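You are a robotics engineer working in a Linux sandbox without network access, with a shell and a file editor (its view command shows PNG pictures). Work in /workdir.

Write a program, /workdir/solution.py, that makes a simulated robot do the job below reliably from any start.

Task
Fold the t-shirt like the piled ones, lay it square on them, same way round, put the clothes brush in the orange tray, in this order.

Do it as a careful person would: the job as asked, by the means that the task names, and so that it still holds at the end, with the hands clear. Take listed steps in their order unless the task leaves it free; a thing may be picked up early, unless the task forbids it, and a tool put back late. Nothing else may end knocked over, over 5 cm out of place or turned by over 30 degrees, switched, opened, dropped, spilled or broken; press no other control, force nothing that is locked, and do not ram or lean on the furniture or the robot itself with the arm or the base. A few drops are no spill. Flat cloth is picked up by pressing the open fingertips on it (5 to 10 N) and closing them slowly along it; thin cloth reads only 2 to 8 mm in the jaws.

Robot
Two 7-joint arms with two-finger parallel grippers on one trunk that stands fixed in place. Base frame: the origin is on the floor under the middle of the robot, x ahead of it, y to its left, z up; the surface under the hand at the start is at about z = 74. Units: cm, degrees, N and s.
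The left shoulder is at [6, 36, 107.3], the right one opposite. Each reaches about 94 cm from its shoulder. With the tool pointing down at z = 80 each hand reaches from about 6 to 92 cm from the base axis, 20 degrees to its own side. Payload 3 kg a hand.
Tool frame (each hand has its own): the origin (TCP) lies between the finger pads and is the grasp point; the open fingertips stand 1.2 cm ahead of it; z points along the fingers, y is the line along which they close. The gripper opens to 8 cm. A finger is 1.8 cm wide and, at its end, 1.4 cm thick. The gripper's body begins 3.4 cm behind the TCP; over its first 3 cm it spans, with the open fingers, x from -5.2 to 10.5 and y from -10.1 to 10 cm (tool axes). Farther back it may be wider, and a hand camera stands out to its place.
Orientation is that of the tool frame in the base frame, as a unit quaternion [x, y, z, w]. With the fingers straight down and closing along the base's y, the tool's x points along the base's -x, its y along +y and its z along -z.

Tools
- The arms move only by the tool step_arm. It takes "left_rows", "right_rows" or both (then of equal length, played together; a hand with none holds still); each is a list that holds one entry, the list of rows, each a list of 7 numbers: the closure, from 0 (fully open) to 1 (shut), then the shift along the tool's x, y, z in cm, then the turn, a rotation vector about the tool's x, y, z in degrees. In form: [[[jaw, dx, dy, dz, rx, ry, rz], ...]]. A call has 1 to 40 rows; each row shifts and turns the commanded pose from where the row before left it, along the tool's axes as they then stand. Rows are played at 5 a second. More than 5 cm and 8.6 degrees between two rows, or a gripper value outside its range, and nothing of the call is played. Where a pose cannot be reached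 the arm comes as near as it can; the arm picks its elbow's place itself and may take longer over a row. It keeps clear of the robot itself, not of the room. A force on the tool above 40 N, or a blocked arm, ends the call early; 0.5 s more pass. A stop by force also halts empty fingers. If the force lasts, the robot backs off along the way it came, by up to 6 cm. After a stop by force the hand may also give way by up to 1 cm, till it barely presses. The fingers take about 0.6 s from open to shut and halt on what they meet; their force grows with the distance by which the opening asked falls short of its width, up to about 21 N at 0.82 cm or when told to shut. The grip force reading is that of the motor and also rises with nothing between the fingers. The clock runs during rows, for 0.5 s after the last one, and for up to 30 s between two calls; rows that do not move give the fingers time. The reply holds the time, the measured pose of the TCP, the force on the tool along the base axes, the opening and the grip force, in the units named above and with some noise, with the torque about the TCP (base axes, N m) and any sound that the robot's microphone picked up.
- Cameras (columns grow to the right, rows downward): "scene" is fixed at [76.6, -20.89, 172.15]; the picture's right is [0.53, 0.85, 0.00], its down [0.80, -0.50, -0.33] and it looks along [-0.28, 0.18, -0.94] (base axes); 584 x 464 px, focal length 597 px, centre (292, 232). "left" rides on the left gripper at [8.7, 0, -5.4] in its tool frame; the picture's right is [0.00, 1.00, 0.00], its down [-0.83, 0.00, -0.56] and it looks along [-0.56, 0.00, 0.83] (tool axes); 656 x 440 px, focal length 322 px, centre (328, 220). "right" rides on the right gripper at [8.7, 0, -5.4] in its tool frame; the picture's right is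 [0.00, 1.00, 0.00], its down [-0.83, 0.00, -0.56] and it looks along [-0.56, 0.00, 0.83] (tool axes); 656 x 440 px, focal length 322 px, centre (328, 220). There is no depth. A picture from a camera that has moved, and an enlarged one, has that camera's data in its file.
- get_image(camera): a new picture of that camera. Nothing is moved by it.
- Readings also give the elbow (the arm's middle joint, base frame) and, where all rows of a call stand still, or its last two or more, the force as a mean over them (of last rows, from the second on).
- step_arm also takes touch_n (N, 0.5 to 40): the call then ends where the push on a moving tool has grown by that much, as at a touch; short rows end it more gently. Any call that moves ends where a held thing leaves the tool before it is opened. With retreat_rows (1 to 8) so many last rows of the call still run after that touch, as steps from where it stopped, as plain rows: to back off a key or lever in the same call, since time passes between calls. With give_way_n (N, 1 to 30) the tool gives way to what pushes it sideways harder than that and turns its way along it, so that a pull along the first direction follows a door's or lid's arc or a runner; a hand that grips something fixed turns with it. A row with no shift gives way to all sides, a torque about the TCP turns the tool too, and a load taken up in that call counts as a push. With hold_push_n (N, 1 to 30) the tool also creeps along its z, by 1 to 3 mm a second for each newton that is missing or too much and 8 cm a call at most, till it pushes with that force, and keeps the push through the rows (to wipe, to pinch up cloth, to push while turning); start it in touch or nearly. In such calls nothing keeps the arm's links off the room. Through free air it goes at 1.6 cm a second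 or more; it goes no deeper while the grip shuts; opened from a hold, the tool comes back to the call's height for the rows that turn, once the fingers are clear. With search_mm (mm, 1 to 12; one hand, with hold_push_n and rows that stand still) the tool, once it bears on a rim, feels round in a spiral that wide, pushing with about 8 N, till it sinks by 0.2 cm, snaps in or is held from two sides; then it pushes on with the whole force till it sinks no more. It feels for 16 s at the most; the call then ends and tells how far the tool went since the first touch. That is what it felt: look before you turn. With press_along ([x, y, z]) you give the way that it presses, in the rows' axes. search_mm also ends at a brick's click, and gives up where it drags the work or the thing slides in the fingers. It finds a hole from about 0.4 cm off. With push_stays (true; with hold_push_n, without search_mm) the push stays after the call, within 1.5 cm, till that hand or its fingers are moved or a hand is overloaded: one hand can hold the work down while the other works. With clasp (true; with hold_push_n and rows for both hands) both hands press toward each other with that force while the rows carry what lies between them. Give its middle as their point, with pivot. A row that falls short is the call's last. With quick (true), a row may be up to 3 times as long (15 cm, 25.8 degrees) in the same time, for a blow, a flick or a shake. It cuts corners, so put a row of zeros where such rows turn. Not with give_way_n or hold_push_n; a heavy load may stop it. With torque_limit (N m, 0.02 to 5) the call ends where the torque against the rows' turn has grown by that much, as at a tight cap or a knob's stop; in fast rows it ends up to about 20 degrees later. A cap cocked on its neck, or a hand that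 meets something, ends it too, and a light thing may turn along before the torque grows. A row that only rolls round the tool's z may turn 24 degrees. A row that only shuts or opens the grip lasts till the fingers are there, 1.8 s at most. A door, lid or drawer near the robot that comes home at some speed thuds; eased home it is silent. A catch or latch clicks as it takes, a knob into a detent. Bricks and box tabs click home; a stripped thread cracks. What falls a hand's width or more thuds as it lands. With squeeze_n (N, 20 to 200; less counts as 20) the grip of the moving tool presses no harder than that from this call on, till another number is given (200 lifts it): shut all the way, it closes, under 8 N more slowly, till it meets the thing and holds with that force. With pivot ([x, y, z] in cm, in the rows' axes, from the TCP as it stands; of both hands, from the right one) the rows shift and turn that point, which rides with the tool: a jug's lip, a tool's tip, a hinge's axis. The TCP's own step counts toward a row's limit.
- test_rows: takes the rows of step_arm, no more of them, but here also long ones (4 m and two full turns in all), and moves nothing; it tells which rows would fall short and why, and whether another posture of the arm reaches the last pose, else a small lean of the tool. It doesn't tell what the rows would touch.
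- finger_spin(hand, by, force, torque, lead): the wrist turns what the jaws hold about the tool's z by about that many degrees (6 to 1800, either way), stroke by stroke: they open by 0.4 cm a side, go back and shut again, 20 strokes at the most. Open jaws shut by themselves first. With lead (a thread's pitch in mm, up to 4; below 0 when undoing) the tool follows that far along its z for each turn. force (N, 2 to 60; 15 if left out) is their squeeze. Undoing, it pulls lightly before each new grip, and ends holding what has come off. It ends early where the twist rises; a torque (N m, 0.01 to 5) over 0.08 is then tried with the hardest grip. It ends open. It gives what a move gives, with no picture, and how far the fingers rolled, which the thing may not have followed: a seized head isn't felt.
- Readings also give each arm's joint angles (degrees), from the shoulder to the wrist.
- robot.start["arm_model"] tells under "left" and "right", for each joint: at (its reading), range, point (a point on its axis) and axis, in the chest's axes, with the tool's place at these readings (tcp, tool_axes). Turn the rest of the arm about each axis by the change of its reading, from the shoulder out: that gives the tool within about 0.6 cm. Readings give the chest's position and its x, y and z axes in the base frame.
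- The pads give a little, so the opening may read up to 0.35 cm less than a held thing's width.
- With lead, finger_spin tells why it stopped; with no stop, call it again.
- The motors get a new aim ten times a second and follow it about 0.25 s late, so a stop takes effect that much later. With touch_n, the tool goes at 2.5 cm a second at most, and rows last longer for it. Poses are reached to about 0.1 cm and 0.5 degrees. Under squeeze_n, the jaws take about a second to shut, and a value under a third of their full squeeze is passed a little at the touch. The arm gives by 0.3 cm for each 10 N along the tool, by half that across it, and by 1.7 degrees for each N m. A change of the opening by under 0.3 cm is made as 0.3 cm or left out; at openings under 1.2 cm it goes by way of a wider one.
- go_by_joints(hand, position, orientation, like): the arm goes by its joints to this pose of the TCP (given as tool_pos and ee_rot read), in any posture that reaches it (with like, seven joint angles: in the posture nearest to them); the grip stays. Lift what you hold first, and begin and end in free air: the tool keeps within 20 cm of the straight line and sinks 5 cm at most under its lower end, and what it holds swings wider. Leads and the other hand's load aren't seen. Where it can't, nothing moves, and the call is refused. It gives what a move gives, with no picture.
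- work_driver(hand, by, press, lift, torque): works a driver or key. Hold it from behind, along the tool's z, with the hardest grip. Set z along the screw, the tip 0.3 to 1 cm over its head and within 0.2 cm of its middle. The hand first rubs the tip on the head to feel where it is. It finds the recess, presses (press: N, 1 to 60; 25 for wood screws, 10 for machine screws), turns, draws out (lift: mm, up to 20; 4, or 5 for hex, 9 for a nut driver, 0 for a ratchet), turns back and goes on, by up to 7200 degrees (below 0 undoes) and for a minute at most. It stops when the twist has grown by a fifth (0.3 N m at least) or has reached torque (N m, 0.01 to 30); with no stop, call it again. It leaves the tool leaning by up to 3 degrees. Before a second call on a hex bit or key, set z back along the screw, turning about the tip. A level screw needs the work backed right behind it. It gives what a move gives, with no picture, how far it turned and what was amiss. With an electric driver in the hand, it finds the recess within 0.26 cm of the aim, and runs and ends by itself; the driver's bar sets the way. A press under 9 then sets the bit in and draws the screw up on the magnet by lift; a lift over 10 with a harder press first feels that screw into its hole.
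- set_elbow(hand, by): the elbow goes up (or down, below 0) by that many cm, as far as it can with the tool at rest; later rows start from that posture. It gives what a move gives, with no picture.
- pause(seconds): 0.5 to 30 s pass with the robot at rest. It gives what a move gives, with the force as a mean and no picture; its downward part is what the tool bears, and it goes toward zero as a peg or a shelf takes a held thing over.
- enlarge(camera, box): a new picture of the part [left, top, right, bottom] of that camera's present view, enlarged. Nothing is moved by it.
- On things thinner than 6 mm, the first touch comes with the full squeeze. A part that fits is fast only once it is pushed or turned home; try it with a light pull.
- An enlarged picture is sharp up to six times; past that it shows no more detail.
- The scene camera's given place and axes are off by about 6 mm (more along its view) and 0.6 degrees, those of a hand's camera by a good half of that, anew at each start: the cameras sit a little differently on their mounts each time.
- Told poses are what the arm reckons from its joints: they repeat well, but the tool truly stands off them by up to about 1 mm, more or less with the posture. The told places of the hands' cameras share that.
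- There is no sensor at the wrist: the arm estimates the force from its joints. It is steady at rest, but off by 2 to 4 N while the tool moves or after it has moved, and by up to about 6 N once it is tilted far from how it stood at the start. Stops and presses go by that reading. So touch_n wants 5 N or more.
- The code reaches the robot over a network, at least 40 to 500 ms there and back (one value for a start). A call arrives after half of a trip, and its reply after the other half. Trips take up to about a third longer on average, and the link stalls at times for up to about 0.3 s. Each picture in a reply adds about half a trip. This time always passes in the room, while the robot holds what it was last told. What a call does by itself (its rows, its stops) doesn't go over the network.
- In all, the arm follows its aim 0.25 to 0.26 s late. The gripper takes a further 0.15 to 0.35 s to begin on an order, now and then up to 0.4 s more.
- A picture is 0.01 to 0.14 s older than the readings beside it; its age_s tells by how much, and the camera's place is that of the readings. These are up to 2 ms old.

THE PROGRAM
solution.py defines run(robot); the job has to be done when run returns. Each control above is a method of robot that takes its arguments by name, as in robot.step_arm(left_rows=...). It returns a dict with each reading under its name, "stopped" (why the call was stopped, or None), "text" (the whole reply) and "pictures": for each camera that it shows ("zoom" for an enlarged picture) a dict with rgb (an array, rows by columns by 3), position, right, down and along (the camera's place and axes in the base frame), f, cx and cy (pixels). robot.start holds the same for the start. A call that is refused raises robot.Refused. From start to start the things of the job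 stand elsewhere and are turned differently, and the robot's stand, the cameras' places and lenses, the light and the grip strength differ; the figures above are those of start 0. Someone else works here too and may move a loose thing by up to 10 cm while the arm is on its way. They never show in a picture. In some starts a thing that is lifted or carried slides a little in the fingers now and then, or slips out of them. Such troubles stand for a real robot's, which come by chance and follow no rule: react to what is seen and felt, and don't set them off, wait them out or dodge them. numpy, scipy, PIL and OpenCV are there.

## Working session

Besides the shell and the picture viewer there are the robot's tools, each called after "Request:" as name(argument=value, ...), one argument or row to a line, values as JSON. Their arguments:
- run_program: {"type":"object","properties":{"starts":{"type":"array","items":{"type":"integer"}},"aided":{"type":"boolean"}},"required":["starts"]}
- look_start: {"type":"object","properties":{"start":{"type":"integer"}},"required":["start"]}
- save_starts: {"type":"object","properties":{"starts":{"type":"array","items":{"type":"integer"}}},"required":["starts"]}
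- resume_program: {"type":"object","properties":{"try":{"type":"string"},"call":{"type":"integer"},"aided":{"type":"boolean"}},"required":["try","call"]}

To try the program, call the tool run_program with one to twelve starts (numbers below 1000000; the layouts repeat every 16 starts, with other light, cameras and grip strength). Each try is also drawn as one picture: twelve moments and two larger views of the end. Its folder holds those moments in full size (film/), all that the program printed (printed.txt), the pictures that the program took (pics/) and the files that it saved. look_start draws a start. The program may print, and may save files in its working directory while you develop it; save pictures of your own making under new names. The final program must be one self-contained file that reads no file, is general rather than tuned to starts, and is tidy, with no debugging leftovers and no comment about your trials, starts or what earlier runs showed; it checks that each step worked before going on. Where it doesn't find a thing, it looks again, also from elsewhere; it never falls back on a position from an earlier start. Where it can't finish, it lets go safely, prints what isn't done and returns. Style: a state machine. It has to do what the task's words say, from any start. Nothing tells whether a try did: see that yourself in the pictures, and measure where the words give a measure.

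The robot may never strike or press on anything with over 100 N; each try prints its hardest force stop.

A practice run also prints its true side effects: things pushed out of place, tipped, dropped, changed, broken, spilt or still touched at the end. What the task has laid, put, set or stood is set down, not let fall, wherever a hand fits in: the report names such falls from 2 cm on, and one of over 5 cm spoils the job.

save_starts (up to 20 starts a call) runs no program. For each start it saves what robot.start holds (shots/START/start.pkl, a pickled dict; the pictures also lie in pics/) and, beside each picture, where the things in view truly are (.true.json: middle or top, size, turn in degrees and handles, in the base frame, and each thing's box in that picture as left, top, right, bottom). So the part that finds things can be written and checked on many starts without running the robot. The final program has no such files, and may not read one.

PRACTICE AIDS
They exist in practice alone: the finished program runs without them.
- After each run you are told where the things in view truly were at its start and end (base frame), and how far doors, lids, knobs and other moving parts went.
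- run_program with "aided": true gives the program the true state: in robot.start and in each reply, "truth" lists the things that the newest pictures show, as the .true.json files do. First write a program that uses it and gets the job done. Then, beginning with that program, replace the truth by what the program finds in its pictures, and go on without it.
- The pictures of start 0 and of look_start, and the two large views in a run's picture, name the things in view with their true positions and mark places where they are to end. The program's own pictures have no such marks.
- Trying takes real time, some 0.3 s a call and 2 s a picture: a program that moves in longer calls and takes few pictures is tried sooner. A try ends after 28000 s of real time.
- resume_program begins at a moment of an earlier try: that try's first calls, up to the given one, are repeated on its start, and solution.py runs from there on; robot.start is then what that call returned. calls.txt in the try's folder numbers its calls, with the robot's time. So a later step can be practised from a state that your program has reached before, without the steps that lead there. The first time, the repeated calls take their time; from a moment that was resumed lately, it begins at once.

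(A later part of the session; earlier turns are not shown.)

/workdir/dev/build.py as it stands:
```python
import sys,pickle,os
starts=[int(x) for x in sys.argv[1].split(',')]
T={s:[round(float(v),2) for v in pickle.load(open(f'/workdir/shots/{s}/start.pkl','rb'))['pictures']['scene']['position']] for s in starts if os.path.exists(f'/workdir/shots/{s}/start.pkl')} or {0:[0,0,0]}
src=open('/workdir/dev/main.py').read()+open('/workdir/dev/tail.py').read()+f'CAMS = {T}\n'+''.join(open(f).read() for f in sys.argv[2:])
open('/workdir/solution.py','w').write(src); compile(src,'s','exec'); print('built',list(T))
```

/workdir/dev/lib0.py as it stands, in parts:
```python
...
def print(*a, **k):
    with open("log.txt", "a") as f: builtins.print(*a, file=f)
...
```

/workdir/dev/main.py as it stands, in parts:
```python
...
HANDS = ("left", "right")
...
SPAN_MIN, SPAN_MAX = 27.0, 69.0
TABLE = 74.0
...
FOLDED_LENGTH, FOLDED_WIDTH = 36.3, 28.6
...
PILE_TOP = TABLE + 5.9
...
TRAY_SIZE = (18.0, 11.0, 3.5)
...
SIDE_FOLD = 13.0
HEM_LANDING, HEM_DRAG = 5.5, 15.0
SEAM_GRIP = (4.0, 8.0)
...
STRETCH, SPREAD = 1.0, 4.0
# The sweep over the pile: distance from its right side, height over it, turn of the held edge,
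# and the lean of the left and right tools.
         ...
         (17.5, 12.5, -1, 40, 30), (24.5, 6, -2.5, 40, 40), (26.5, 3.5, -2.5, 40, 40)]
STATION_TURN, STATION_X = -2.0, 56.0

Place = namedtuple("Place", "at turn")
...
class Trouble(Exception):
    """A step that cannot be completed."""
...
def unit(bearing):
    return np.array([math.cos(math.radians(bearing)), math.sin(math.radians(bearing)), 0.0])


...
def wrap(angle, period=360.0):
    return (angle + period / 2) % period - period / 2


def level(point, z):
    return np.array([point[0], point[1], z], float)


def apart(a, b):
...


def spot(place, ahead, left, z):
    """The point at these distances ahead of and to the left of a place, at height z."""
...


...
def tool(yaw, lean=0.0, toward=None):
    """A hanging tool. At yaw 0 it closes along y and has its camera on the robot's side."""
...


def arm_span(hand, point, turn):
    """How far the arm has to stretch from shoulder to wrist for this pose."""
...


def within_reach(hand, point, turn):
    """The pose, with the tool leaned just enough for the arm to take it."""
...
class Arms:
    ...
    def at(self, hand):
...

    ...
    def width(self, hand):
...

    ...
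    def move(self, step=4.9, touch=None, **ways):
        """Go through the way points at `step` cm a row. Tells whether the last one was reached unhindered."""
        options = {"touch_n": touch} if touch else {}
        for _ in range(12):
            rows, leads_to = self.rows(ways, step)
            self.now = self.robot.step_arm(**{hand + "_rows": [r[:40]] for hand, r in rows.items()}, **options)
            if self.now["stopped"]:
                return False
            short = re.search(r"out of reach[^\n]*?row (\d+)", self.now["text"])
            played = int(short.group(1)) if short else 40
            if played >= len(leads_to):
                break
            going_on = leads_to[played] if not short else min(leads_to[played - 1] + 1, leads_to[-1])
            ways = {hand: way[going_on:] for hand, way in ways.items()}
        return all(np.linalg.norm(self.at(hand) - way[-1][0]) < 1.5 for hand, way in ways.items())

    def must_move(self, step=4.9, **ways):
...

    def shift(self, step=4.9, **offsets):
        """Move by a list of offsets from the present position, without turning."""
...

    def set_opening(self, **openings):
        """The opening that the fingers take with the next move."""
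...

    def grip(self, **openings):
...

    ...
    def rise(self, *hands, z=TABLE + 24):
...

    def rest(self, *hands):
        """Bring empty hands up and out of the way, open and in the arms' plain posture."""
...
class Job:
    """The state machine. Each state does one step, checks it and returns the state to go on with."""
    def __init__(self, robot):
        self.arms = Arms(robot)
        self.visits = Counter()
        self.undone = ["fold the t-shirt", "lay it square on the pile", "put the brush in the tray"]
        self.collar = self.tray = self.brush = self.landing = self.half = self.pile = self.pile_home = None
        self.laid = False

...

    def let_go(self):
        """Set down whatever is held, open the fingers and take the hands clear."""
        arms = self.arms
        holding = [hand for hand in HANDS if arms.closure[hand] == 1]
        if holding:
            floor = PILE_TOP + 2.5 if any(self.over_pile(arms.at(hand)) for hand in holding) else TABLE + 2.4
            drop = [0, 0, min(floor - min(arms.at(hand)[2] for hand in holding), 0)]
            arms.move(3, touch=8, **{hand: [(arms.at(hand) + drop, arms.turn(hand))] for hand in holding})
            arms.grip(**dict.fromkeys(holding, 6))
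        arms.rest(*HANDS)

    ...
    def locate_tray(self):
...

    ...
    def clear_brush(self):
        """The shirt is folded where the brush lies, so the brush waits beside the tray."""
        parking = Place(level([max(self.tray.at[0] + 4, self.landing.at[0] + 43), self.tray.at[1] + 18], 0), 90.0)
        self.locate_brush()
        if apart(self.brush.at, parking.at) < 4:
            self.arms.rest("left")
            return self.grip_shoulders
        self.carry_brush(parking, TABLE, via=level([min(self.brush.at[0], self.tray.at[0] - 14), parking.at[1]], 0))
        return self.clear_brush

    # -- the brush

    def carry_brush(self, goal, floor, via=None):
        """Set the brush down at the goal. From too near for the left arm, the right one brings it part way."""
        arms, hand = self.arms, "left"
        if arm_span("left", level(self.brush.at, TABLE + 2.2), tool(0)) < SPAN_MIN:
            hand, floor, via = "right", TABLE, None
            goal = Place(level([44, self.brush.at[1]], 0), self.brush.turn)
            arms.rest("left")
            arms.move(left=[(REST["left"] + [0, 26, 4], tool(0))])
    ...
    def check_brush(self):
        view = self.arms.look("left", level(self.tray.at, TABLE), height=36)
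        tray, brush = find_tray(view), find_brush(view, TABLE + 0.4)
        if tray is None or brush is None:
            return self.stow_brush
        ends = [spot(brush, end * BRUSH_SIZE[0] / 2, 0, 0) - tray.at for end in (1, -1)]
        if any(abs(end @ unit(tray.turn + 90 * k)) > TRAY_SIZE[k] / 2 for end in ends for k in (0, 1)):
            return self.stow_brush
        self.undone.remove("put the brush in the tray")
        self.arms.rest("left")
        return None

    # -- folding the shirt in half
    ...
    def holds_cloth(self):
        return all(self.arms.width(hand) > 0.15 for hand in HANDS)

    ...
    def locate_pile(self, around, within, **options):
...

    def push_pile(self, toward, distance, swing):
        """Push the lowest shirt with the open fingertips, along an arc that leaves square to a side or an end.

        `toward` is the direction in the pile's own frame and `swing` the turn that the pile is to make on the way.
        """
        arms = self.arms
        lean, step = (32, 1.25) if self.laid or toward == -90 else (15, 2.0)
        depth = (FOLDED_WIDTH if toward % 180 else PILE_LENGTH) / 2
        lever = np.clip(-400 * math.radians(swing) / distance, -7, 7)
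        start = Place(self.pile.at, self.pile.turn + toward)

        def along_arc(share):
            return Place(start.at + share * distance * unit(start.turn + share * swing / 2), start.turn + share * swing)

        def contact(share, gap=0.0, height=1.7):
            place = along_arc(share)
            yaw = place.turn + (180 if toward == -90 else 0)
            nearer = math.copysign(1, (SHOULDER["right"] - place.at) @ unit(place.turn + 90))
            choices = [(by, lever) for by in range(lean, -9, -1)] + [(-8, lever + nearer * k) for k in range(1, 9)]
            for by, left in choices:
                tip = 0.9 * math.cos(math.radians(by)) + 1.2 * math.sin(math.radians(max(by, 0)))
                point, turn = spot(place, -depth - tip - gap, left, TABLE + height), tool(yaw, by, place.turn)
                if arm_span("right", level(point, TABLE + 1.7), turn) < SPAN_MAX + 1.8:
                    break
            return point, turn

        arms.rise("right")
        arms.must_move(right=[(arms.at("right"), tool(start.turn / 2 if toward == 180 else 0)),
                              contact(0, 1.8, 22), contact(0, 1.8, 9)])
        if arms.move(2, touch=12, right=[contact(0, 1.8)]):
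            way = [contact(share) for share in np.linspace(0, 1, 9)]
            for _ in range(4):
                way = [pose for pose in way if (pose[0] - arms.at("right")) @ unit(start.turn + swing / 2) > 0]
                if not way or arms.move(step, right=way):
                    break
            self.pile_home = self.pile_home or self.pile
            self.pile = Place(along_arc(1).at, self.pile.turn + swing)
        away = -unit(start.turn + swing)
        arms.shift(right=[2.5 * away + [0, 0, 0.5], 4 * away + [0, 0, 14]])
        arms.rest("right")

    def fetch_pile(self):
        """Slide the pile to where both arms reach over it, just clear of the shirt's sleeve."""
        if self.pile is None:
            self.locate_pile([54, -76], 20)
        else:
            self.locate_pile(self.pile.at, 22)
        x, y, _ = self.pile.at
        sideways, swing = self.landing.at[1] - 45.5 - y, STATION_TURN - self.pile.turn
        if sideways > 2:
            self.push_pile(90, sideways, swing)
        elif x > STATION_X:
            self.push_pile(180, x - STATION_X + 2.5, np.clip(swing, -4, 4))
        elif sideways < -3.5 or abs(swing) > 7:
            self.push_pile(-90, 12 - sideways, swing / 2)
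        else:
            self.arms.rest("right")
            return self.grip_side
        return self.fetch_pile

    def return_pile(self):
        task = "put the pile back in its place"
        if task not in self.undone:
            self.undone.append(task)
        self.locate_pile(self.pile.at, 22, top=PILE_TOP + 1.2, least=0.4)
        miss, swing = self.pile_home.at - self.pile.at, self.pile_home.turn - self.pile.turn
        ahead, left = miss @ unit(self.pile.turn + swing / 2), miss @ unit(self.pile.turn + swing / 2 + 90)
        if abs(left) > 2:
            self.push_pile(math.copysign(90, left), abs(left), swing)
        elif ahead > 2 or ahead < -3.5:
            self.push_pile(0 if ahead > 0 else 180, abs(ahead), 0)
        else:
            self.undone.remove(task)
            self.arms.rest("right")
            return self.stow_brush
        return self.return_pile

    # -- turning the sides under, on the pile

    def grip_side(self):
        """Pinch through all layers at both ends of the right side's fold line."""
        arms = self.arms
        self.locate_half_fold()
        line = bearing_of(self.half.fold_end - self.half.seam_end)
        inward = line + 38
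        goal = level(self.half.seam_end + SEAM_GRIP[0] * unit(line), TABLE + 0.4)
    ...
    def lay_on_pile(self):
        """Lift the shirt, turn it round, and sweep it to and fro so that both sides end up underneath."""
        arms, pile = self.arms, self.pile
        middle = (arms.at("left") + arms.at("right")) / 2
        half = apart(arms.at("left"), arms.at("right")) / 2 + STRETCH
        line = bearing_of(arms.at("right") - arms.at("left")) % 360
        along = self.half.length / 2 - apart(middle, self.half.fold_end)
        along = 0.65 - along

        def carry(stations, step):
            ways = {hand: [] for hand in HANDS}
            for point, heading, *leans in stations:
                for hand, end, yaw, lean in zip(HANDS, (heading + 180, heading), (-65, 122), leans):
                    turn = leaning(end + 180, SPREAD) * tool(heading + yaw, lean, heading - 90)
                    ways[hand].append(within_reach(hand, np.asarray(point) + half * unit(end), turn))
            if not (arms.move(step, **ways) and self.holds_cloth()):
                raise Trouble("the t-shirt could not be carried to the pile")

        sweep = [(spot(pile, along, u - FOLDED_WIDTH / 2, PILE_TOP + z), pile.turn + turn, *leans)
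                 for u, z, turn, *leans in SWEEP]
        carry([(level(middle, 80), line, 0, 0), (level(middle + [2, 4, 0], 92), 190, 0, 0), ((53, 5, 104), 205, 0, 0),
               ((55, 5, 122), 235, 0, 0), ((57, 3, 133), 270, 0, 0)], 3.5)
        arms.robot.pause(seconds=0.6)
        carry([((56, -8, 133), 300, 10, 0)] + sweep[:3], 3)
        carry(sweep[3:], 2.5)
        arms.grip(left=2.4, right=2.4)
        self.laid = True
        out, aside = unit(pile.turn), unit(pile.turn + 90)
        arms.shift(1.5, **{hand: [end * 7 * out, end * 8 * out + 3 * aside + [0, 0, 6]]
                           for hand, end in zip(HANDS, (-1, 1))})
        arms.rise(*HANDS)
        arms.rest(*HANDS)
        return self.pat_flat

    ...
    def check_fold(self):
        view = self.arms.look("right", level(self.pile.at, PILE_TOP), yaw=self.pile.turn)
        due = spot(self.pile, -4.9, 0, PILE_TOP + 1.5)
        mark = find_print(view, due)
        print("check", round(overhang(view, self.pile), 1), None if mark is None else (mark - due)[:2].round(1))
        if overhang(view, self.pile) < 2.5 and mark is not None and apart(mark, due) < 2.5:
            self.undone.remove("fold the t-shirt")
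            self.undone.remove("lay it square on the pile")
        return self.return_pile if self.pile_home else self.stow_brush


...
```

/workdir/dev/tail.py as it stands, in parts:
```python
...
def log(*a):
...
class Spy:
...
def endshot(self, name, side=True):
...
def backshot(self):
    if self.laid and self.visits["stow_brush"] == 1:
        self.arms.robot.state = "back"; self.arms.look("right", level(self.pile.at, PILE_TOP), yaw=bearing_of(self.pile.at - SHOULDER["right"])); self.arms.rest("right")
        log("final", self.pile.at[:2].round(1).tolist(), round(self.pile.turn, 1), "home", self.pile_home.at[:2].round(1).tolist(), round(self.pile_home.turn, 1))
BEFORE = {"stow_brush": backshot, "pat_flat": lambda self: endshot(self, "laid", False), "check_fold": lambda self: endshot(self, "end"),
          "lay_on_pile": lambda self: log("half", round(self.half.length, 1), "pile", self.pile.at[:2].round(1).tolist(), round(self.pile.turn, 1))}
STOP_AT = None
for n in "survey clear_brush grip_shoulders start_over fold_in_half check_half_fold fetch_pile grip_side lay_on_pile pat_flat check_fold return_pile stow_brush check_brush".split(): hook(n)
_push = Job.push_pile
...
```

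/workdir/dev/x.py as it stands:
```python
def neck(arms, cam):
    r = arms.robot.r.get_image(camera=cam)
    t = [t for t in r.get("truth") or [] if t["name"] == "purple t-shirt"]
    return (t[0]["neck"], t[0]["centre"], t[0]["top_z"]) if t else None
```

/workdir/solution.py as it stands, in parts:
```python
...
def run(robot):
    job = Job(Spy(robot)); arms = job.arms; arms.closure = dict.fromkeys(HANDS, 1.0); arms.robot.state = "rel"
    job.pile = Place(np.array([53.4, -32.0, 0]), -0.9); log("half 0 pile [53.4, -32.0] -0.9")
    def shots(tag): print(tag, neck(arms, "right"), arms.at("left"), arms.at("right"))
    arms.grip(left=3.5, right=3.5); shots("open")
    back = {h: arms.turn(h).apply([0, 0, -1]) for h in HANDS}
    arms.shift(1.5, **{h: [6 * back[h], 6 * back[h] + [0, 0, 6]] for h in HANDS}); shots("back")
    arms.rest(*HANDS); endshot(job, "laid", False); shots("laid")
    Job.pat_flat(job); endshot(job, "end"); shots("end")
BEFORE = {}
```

View /workdir/tmp/a.png

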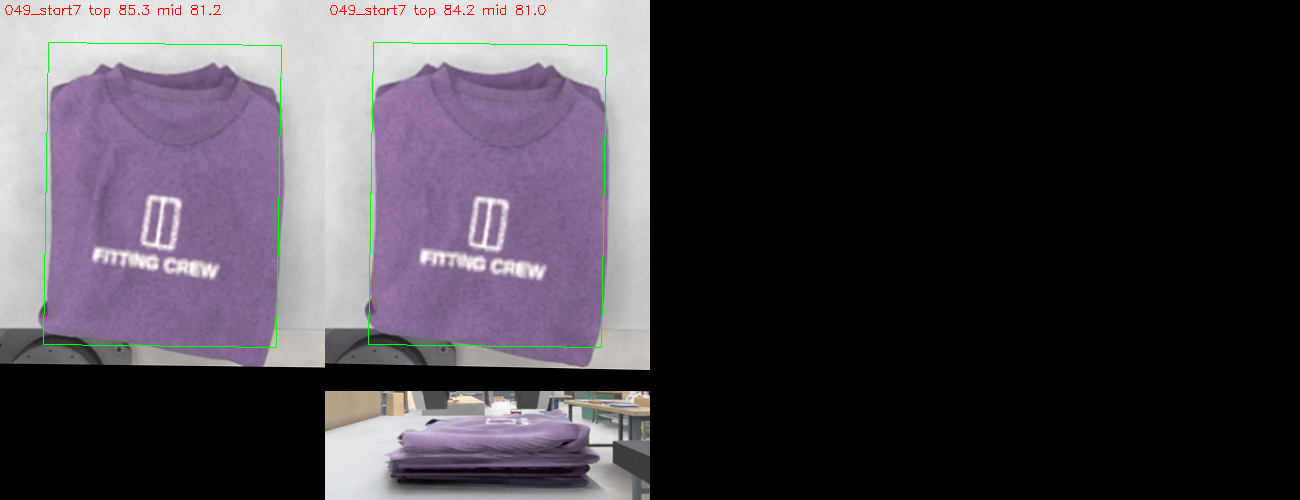

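```bash
cd /workdir; cat > dev/v.py <<'E'
def run(robot):
    job = Job(Spy(robot)); arms = job.arms; arms.closure = dict.fromkeys(HANDS, 0.5); arms.robot.state = "rel"
    job.pile = Place(np.array([52.4, -32.0, 0]), -0.9); log("half 0 pile [53.4, -32.0] -0.9")
    def shots(tag): print(tag, neck(arms, "right"), arms.at("left"), arms.at("right"))
    arms.rise("right"); arms.move(right=[(np.array([55, -32, 100.]), tool(60))])
    turn = tool(job.pile.turn + 90); arms.set_opening(right=4.4)
    for along in (-15, -9, -3, 3, 9):
        way = []
        for across in (-9.5, 0, 9.5):
            above = spot(job.pile, along, across, PILE_TOP + 6.5), turn
            arms.move(4, right=[above, (level(above[0], PILE_TOP + 2.1), turn), (level(above[0], PILE_TOP + 2.0), turn), above])
            if arms.now["stopped"]: print("stop")
        shots(along)
    endshot(job, "end"); shots("end")
    arms.rest("right")
    job.locate_tray(); print(job.tray)
    T = job.tray.at; arms.set_opening(left=8)
    arms.move(left=[within_reach("left", level(T, z), tool(0)) for z in (92, 81)])
    arms.move(2, touch=8, left=[within_reach("left", level(T, 76.8), tool(0))])
    print(arms.move(2, touch=12, left=[within_reach("left", level(T - [8, 0, 0], 76.8), tool(0))]), arms.at("left"), arms.now["left_force"])
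    arms.shift(left=[[1.5, 0, 1], [1.5, 0, 20]]); job.locate_tray(); print(job.tray)
BEFORE = {}
E
python3 dev/build.py 7 dev/x.py dev/v.py; tail -3 runs/049_start7/calls.txt
```

```text
built [7]
147 273.5 s step_arm
148 276.6 s go_by_joints
149 276.7 s get_image
```

```bash
cd /workdir; tail -28 runs/049_start7/calls.txt | tr '\n' ';'
```

```text
122 229.2 s step_arm;123 232.7 s step_arm;124 235.5 s step_arm;125 235.5 s get_image;126 237.9 s step_arm;127 238.0 s get_image;128 238.8 s step_arm;129 241.6 s go_by_joints;130 244.2 s go_by_joints;131 245.8 s step_arm;132 245.9 s get_image;133 246.0 s get_image;134 249.9 s step_arm;135 252.1 s step_arm;136 254.3 s step_arm;137 256.2 s step_arm;138 258.4 s step_arm;139 260.3 s step_arm;140 262.6 s step_arm;141 264.7 s step_arm;142 265.9 s step_arm;143 268.7 s step_arm;144 268.8 s get_image;145 272.4 s step_arm;146 272.5 s get_image;147 273.5 s step_arm;148 276.6 s go_by_joints;149 276.7 s get_image;
```

Request:
resume_program(
  try="049_start7",
  call=149,
  aided=true,
)

```text
start 7: the program ran to its end; ended at 343 s after 39 calls; force stops 0; side effects: crew pile was pushed out of place; picture: runs/050_start7/film.png
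truly, at the start (base frame, cm): purple t-shirt middle [61.8, -24.4, 75.1], its own corners (two of the hem, then the upper outer ends) [[60.1, -10.6, 77.4], [91.7, -20.1, 74.2], [52.6, 6.1, 74.1], [62.4, -57.8, 74.1]], the middle of its top edge [40.2, -30.2, 74.2], 53% lying open; clothes brush middle [60.7, 17.6, 75.8], turned -176.0 degrees; crew tray top [77.0, 20.0, 74.4], turned -90.0 degrees; orange tray middle [77.0, 20.0, 75.7], turned -90.0 degrees
truly, at the end (base frame, cm): purple t-shirt middle [49.9, -32.3, 80.9], its own corners (two of the hem, then the upper outer ends) [[67.7, -25.2, 80.0], [61.9, -33.4, 80.0], [49.6, -30.8, 80.0], [57.3, -35.9, 80.6]], the middle of its top edge [67.2, -34.2, 80.1], 28% lying open; clothes brush middle [81.1, 38.2, 75.8], turned -90.0 degrees; crew tray top [73.3, 20.0, 74.4], turned -90.0 degrees; folded purple t-shirt middle [53.3, -31.4, 78.9], turned -90.0 degrees; folded purple t-shirt middle [54.0, -32.8, 76.9], turned -92.0 degrees; folded purple t-shirt middle [53.5, -33.5, 75.0], turned -95.0 degrees
-15 ([67.0, -34.1, 80.1], [49.9, -32.3, 81.0], 84.2) [ 46.    35.97 105.97] [ 37.47 -22.26  86.35]
-9 ([67.0, -34.1, 80.1], [49.9, -32.3, 80.9], 84.1) [ 46.01  35.98 105.96] [ 43.52 -22.35  86.28]
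-3 ([67.0, -34.1, 80.1], [49.9, -32.3, 80.9], 84.2) [ 45.99  35.98 105.97] [ 49.57 -22.5   86.45]
3 ([67.0, -34.1, 80.1], [49.9, -32.3, 80.9], 84.2) [ 46.    35.99 105.97] [ 55.59 -22.61  86.33]
9 ([67.2, -34.2, 80.1], [49.9, -32.3, 80.9], 84.2) [ 45.97  35.98 105.99] [ 61.51 -22.6   86.48]
end ([67.2, -34.2, 80.1], [49.9, -32.3, 80.9], 84.2) [ 46.03  35.98 106.02] [ 55.63 -32.02 123.91]
Place(at=array([77.10000038, 20.30000305,  0.        ]), turn=-90.0)
True [69.18 20.35 76.73] [1.1, 0.2, -1.0]
Place(at=array([73.70000076, 20.30000114,  0.        ]), turn=-90.0)
```

```bash
cd /workdir/dev; python3 endview.py 49,50 4 end
```

```text
(no output)
```

View /workdir/tmp/a.png

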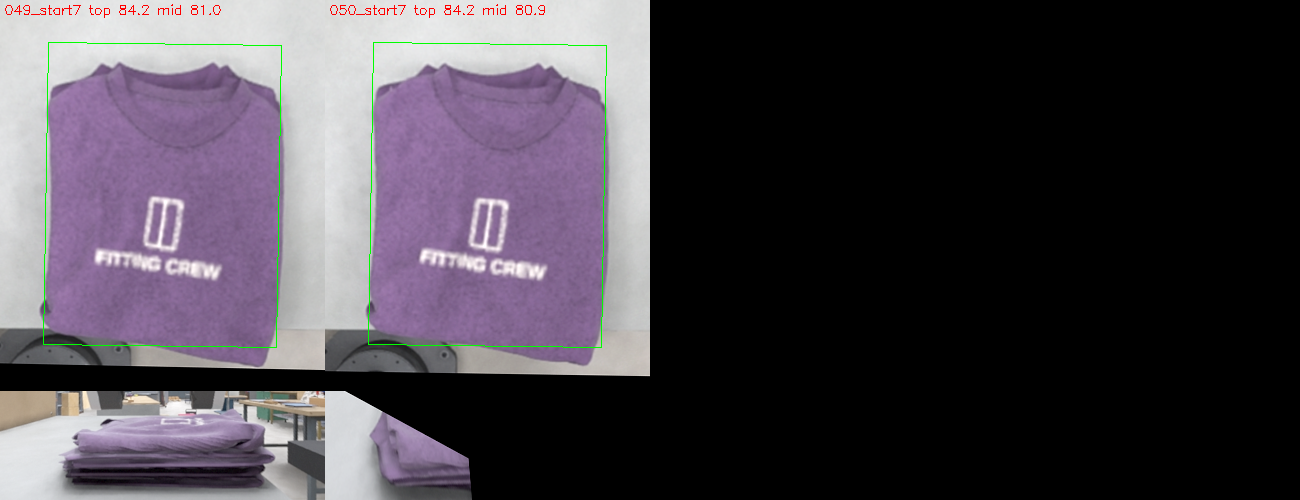

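```bash
cd /workdir; cat > dev/v.py <<'E'
def run(robot):
    job = Job(Spy(robot)); arms = job.arms; arms.closure = dict.fromkeys(HANDS, 1.0); arms.robot.state = "rel"
    job.pile = Place(np.array([53.4, -32.0, 0]), -0.9); log("half 0 pile [53.4, -32.0] -0.9")
    def shots(tag): print(tag, neck(arms, "right"))
    back = {h: arms.turn(h).apply([0, 0, -1]) for h in HANDS}; out = unit(-0.9)
    if MODE == 1:
        arms.grip(left=3, right=3)
        arms.shift(1.5, **{h: [e * 2.5 * out, e * 3 * out + 6 * back[h], e * 3 * out + 6 * back[h] + [0, 0, 6]] for h, e in zip(HANDS, (-1, 1))})
    else:
        arms.grip(left=3)
        arms.shift(1.5, left=[-3.5 * out, -5 * out + 6 * back["left"], -5 * out + 6 * back["left"] + [0, 0, 6]]); shots("left")
        arms.grip(right=3)
        arms.shift(1.5, right=[3.5 * out, 5 * out + 6 * back["right"], 5 * out + 6 * back["right"] + [0, 0, 6]])
    arms.rest(*HANDS); endshot(job, "laid", False); shots("laid")
BEFORE = {}
MODE = 1
E
python3 dev/build.py 7 dev/x.py dev/v.py
```

```text
built [7]
```

Request:
resume_program(
  try="047_start7",
  call=123,
  aided=true,
)

```text
start 7: the program ran to its end; ended at 247 s after 8 calls; force stops 0; side effects: crew pile was pushed out of place; picture: runs/051_start7/film.png
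truly, at the start (base frame, cm): purple t-shirt middle [61.8, -24.4, 75.1], its own corners (two of the hem, then the upper outer ends) [[60.1, -10.6, 77.4], [91.7, -20.1, 74.2], [52.6, 6.1, 74.1], [62.4, -57.8, 74.1]], the middle of its top edge [40.2, -30.2, 74.2], 53% lying open; clothes brush middle [60.7, 17.6, 75.8], turned -176.0 degrees; crew tray top [77.0, 20.0, 74.4], turned -90.0 degrees; orange tray middle [77.0, 20.0, 75.7], turned -90.0 degrees
truly, at the end (base frame, cm): purple t-shirt middle [49.2, -32.1, 81.2], its own corners (two of the hem, then the upper outer ends) [[66.6, -24.6, 80.0], [61.8, -33.2, 80.0], [49.5, -31.1, 80.0], [57.0, -35.6, 80.8]], the middle of its top edge [66.4, -33.0, 80.4], 28% lying open; clothes brush middle [81.1, 38.2, 75.8], turned -90.0 degrees; crew tray top [77.0, 20.0, 74.4], turned -90.0 degrees
laid ([66.4, -33.0, 80.4], [49.2, -32.1, 81.2], 85.0)
```

```bash
cd /workdir; sed -i 's/^MODE = 1/MODE = 2/' dev/v.py; python3 dev/build.py 7 dev/x.py dev/v.py
```

```text
built [7]
```

Request:
resume_program(
  try="047_start7",
  call=123,
  aided=true,
)

```text
start 7: the program ran to its end; ended at 251 s after 11 calls; force stops 0; side effects: crew pile was pushed out of place; picture: runs/052_start7/film.png
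truly, at the start (base frame, cm): purple t-shirt middle [61.8, -24.4, 75.1], its own corners (two of the hem, then the upper outer ends) [[60.1, -10.6, 77.4], [91.7, -20.1, 74.2], [52.6, 6.1, 74.1], [62.4, -57.8, 74.1]], the middle of its top edge [40.2, -30.2, 74.2], 53% lying open; clothes brush middle [60.7, 17.6, 75.8], turned -176.0 degrees; crew tray top [77.0, 20.0, 74.4], turned -90.0 degrees; orange tray middle [77.0, 20.0, 75.7], turned -90.0 degrees
truly, at the end (base frame, cm): purple t-shirt middle [50.5, -32.0, 81.2], its own corners (two of the hem, then the upper outer ends) [[68.3, -24.8, 80.0], [62.0, -33.3, 80.0], [49.6, -31.0, 80.0], [57.6, -35.7, 81.0]], the middle of its top edge [67.3, -34.1, 80.0], 28% lying open; clothes brush middle [81.1, 38.2, 75.8], turned -90.0 degrees; crew tray top [77.0, 20.0, 74.4], turned -90.0 degrees
left ([67.8, -33.9, 82.0], [50.5, -32.0, 81.4], 86.2)
laid ([67.3, -34.1, 80.0], [50.5, -32.0, 81.2], 85.5)
```

```bash
cd /workdir/dev; python3 endview.py 49,51,52 3 laid
```

```text
(no output)
```

View /workdir/tmp/a.png

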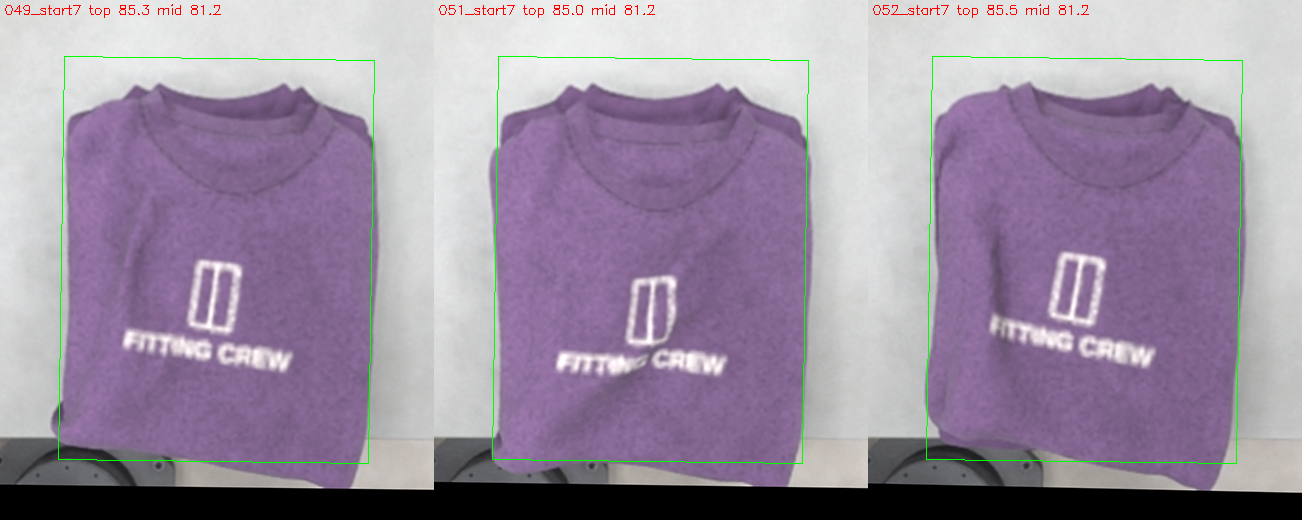

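```bash
cd /workdir/dev; cp main.py main_v3.py; python3 - <<'E'
s=open('main.py').read()
def rep(a,b):
    global s
    assert s.count(a)==1,(s.count(a),a)
    s=s.replace(a,b)
def between(a,b,new):
    global s
    i=s.index(a); j=s.index(b,i)
    s=s[:i]+new+s[j:]
rep("HEM_LANDING, HEM_DRAG = 5.5, 15.0","HEM_LANDING, HEM_DRAG = 5.5, 16.0")
between("# The sweep over the pile","STATION_TURN,",'''# The sweep over the pile: shift toward its collars, distance from its right side, height over it,
# turn of the held edge, and the lean of the left and right tools.
SWEEP = [(2.6, 23, 50, -30, 25, 0), (2.6, 12, 37, -3, 45, 0), (2.6, 2, 26.5, 0, 50, 10), (2.2, 9, 21, 0, 45, 20),
         (1.4, 17.5, 12.5, -1, 40, 30), (0.6, 24.5, 6, -2.5, 40, 40), (0.3, 26.5, 3.5, -2.5, 40, 40)]
''')
rep('''        along = self.half.length / 2 - apart(middle, self.half.fold_end)
        along = 0.65 - along
''','''        along = apart(middle, self.half.fold_end) - self.half.length / 2
''')
rep('''        sweep = [(spot(pile, along, u - FOLDED_WIDTH / 2, PILE_TOP + z), pile.turn + turn, *leans)
                 for u, z, turn, *leans in SWEEP]
''','''        sweep = [(spot(pile, along + ahead, across - FOLDED_WIDTH / 2, PILE_TOP + z), pile.turn + turn, *leans)
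                 for ahead, across, z, turn, *leans in SWEEP]
''')
between("        arms.grip(left=2.4, right=2.4)","        arms.rest(*HANDS)\n        return self.pat_flat",'''        arms.grip(left=3.5, right=3.5)
        self.laid = True
        back = {hand: arms.turn(hand).apply([0, 0, -6]) for hand in HANDS}
        arms.shift(1.5, **{hand: [back[hand], back[hand] + [0, 0, 6]] for hand in HANDS})
''')
rep('''            if played >= len(leads_to):
                break
''','''            if played >= len(leads_to) or short and leads_to[played - 1] == leads_to[-1]:
                break
''')
rep('''        return all(self.arms.width(hand) > 0.15 for hand in HANDS)''','''        return all(0.15 < self.arms.width(hand) < 2.2 for hand in HANDS)''')
# pushes
rep("        def contact(share, gap=0.0, height=1.7):","        def contact(share, gap=0.0, height=0.0):")
between("            choices = [(by, lever)","        arms.rise(\"right\")\n        arms.must_move(right=[(arms.at","""            choices = [(by, lever) for by in range(lean, -9, -1)]
            choices += [(-8, lever + nearer * k) for k in range(1, 9) if toward % 180]
            for by, left in choices:
                cos, sin = math.cos(math.radians(by)), math.sin(math.radians(by))
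                point = spot(place, -depth - gap - 0.9 * cos - 1.2 * max(sin, 0), left, TABLE + 0.5 + 1.2 * cos + 0.9 * abs(sin))
                turn = tool(yaw, by, place.turn)
                if arm_span("right", point, turn) < SPAN_MAX + 1.8:
                    break
            return point + [0, 0, height], turn

""")
rep("contact(0, 1.8, 22), contact(0, 1.8, 9)])","contact(0, 1.8, 20), contact(0, 1.8, 7)])")
rep("        arms.shift(right=[2.5 * away + [0, 0, 0.5], 4 * away + [0, 0, 14]])\n","        arms.shift(1, right=[2 * away + [0, 0, 1.5]])\n        arms.shift(right=[2 * away + [0, 0, 13]])\n")
rep('''            self.pile_home = self.pile_home or self.pile
''','''            if self.pile_home is None:
                self.pile_home = self.pile
                self.owe(self.return_pile)
''')
rep('''            self.push_pile(90, sideways, swing)
''','''            inward = 2 * math.degrees(math.atan2(x - 61, sideways)) - self.pile.turn
            self.push_pile(90, sideways, np.clip(inward, STATION_TURN, 11) - self.pile.turn)
''')
rep("np.clip(swing, -4, 4))","swing)")
rep("        lever = np.clip(-400 * math.radians(swing) / distance, -7, 7)\n","        swing = np.clip(swing, -1.4 * distance, 1.4 * distance)\n        lever = np.clip(-400 * math.radians(swing) / distance, -7, 7)\n")
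between("    def return_pile(self):","    # -- turning the sides under",'''    def return_pile(self):
        self.locate_pile(self.pile.at, 22, top=PILE_TOP + 1.2, least=0.4)
        miss, swing = self.pile_home.at - self.pile.at, self.pile_home.turn - self.pile.turn
        ahead, left = miss @ unit(self.pile.turn + swing / 2), miss @ unit(self.pile.turn + swing / 2 + 90)
        slack = 1.5 + 0.4 * self.visits["return_pile"]
        if abs(left) > slack:
            self.push_pile(math.copysign(90, left), abs(left), swing)
        elif abs(ahead) > slack:
            self.push_pile(0 if ahead > 0 else 180, abs(ahead), 0)
        else:
            self.arms.rest("right")
            return self.done("put the pile back")
        return self.return_pile

''')
between("        self.undone = [\"fold the t-shirt\"","    def let_go(self):",'''        self.undone = ["fold the t-shirt neatly and lay it square on the pile", "put the brush in the tray"]
        self.last_steps = [self.stow_brush]
        self.collar = self.landing = self.half = self.brush = None
        self.tray = self.tray_home = self.pile = self.pile_home = None
        self.laid = False

    def work(self):
        state = self.survey
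        while state is not None:
            self.visits[state.__name__] += 1
            try:
                if self.visits[state.__name__] > (14 if "brush" in state.__name__ else 6):
                    raise Trouble("too many attempts")
                state = state()
            except (Trouble, self.arms.robot.Refused) as trouble:
                print(f"Trouble in {state.__name__}: {trouble}")
                self.let_go()
                state = self.wind_up()
        print("Not done: " + "; ".join(self.undone) if self.undone else "The job is done.")

    def owe(self, task, state):
        """Note something that has to be put right before the end."""
        self.undone.append(task)
        self.last_steps.append(state)

    def done(self, task):
        self.undone.remove(task)
        return self.wind_up()

    def wind_up(self):
        return self.last_steps.pop() if self.last_steps else None

''')
rep("self.owe(self.return_pile)","self.owe(\"put the pile back\", self.return_pile)")
rep('''            self.arms.rest("left")
            return self.grip_shoulders
''','''            return self.clear_tray
''')
rep('''    # -- the brush
''','''    def clear_tray(self):
        """The shirt folded in half needs more room than there is in front of the tray."""
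        self.locate_tray()
        lacking = self.landing.at[0] + 45 - self.tray.at[0]
        if lacking < 1:
            self.arms.rest("left")
            return self.grip_shoulders
        if self.tray_home is None:
            self.tray_home = self.tray
            self.owe("put the tray back", self.return_tray)
        self.slide_tray(lacking)
        return self.clear_tray

    def return_tray(self):
        self.locate_tray()
        miss = self.tray_home.at[0] - self.tray.at[0]
        if abs(miss) < 1.5:
            return self.done("put the tray back")
        self.slide_tray(miss)
        return self.return_tray

    def slide_tray(self, distance):
        """Slide the tray away from the robot (or toward it, below 0) with the fingertips inside it."""
        arms, tray = self.arms, Place(self.tray.at, wrap(self.tray.turn + 90, 180))
        way = math.copysign(1, distance)
        wall = way * (TRAY_SIZE[1] / 2 - 1.3)

        def pose(ahead, height):
            return within_reach("left", spot(tray, ahead, 0, TABLE + height), tool(tray.turn))

        arms.set_opening(left=8)
        arms.must_move(left=[pose(0, 20), pose(0, 6)])
        if arms.move(2, touch=9, left=[pose(0, 3.1)]):
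            arms.move(1.2, left=[pose(wall + distance, 3.1), pose(wall + distance - 2 * way, 3.3)])
        arms.rise("left")

    # -- the brush
''')
rep('''        self.undone.remove("put the brush in the tray")
        self.arms.rest("left")
        return None
''','''        self.arms.rest("left")
        return self.done("put the brush in the tray")
''')
between('            self.undone.remove("fold the t-shirt")','\n\ndef run(robot)','''            return self.done("fold the t-shirt neatly and lay it square on the pile")
        return self.wind_up()
''')
open('main.py','w').write(s)
t=open('tail.py').read()
t=t.replace("survey clear_brush","survey clear_brush clear_tray return_tray")
t=t.replace('''self.visits["stow_brush"] == 1:''','''self.visits["return_tray"] == 1:''').replace('{"stow_brush": backshot','{"return_tray": backshot')
open('tail.py','w').write(t)
E
echo 'STOP_AT = None' > v.py; cd ..; python3 dev/build.py 0,1,2,3,4,5,7,8,11,12,13,14 dev/v.py
```

```text
built [0, 1, 2, 3, 4, 5, 7, 8, 11, 12, 13, 14]
```

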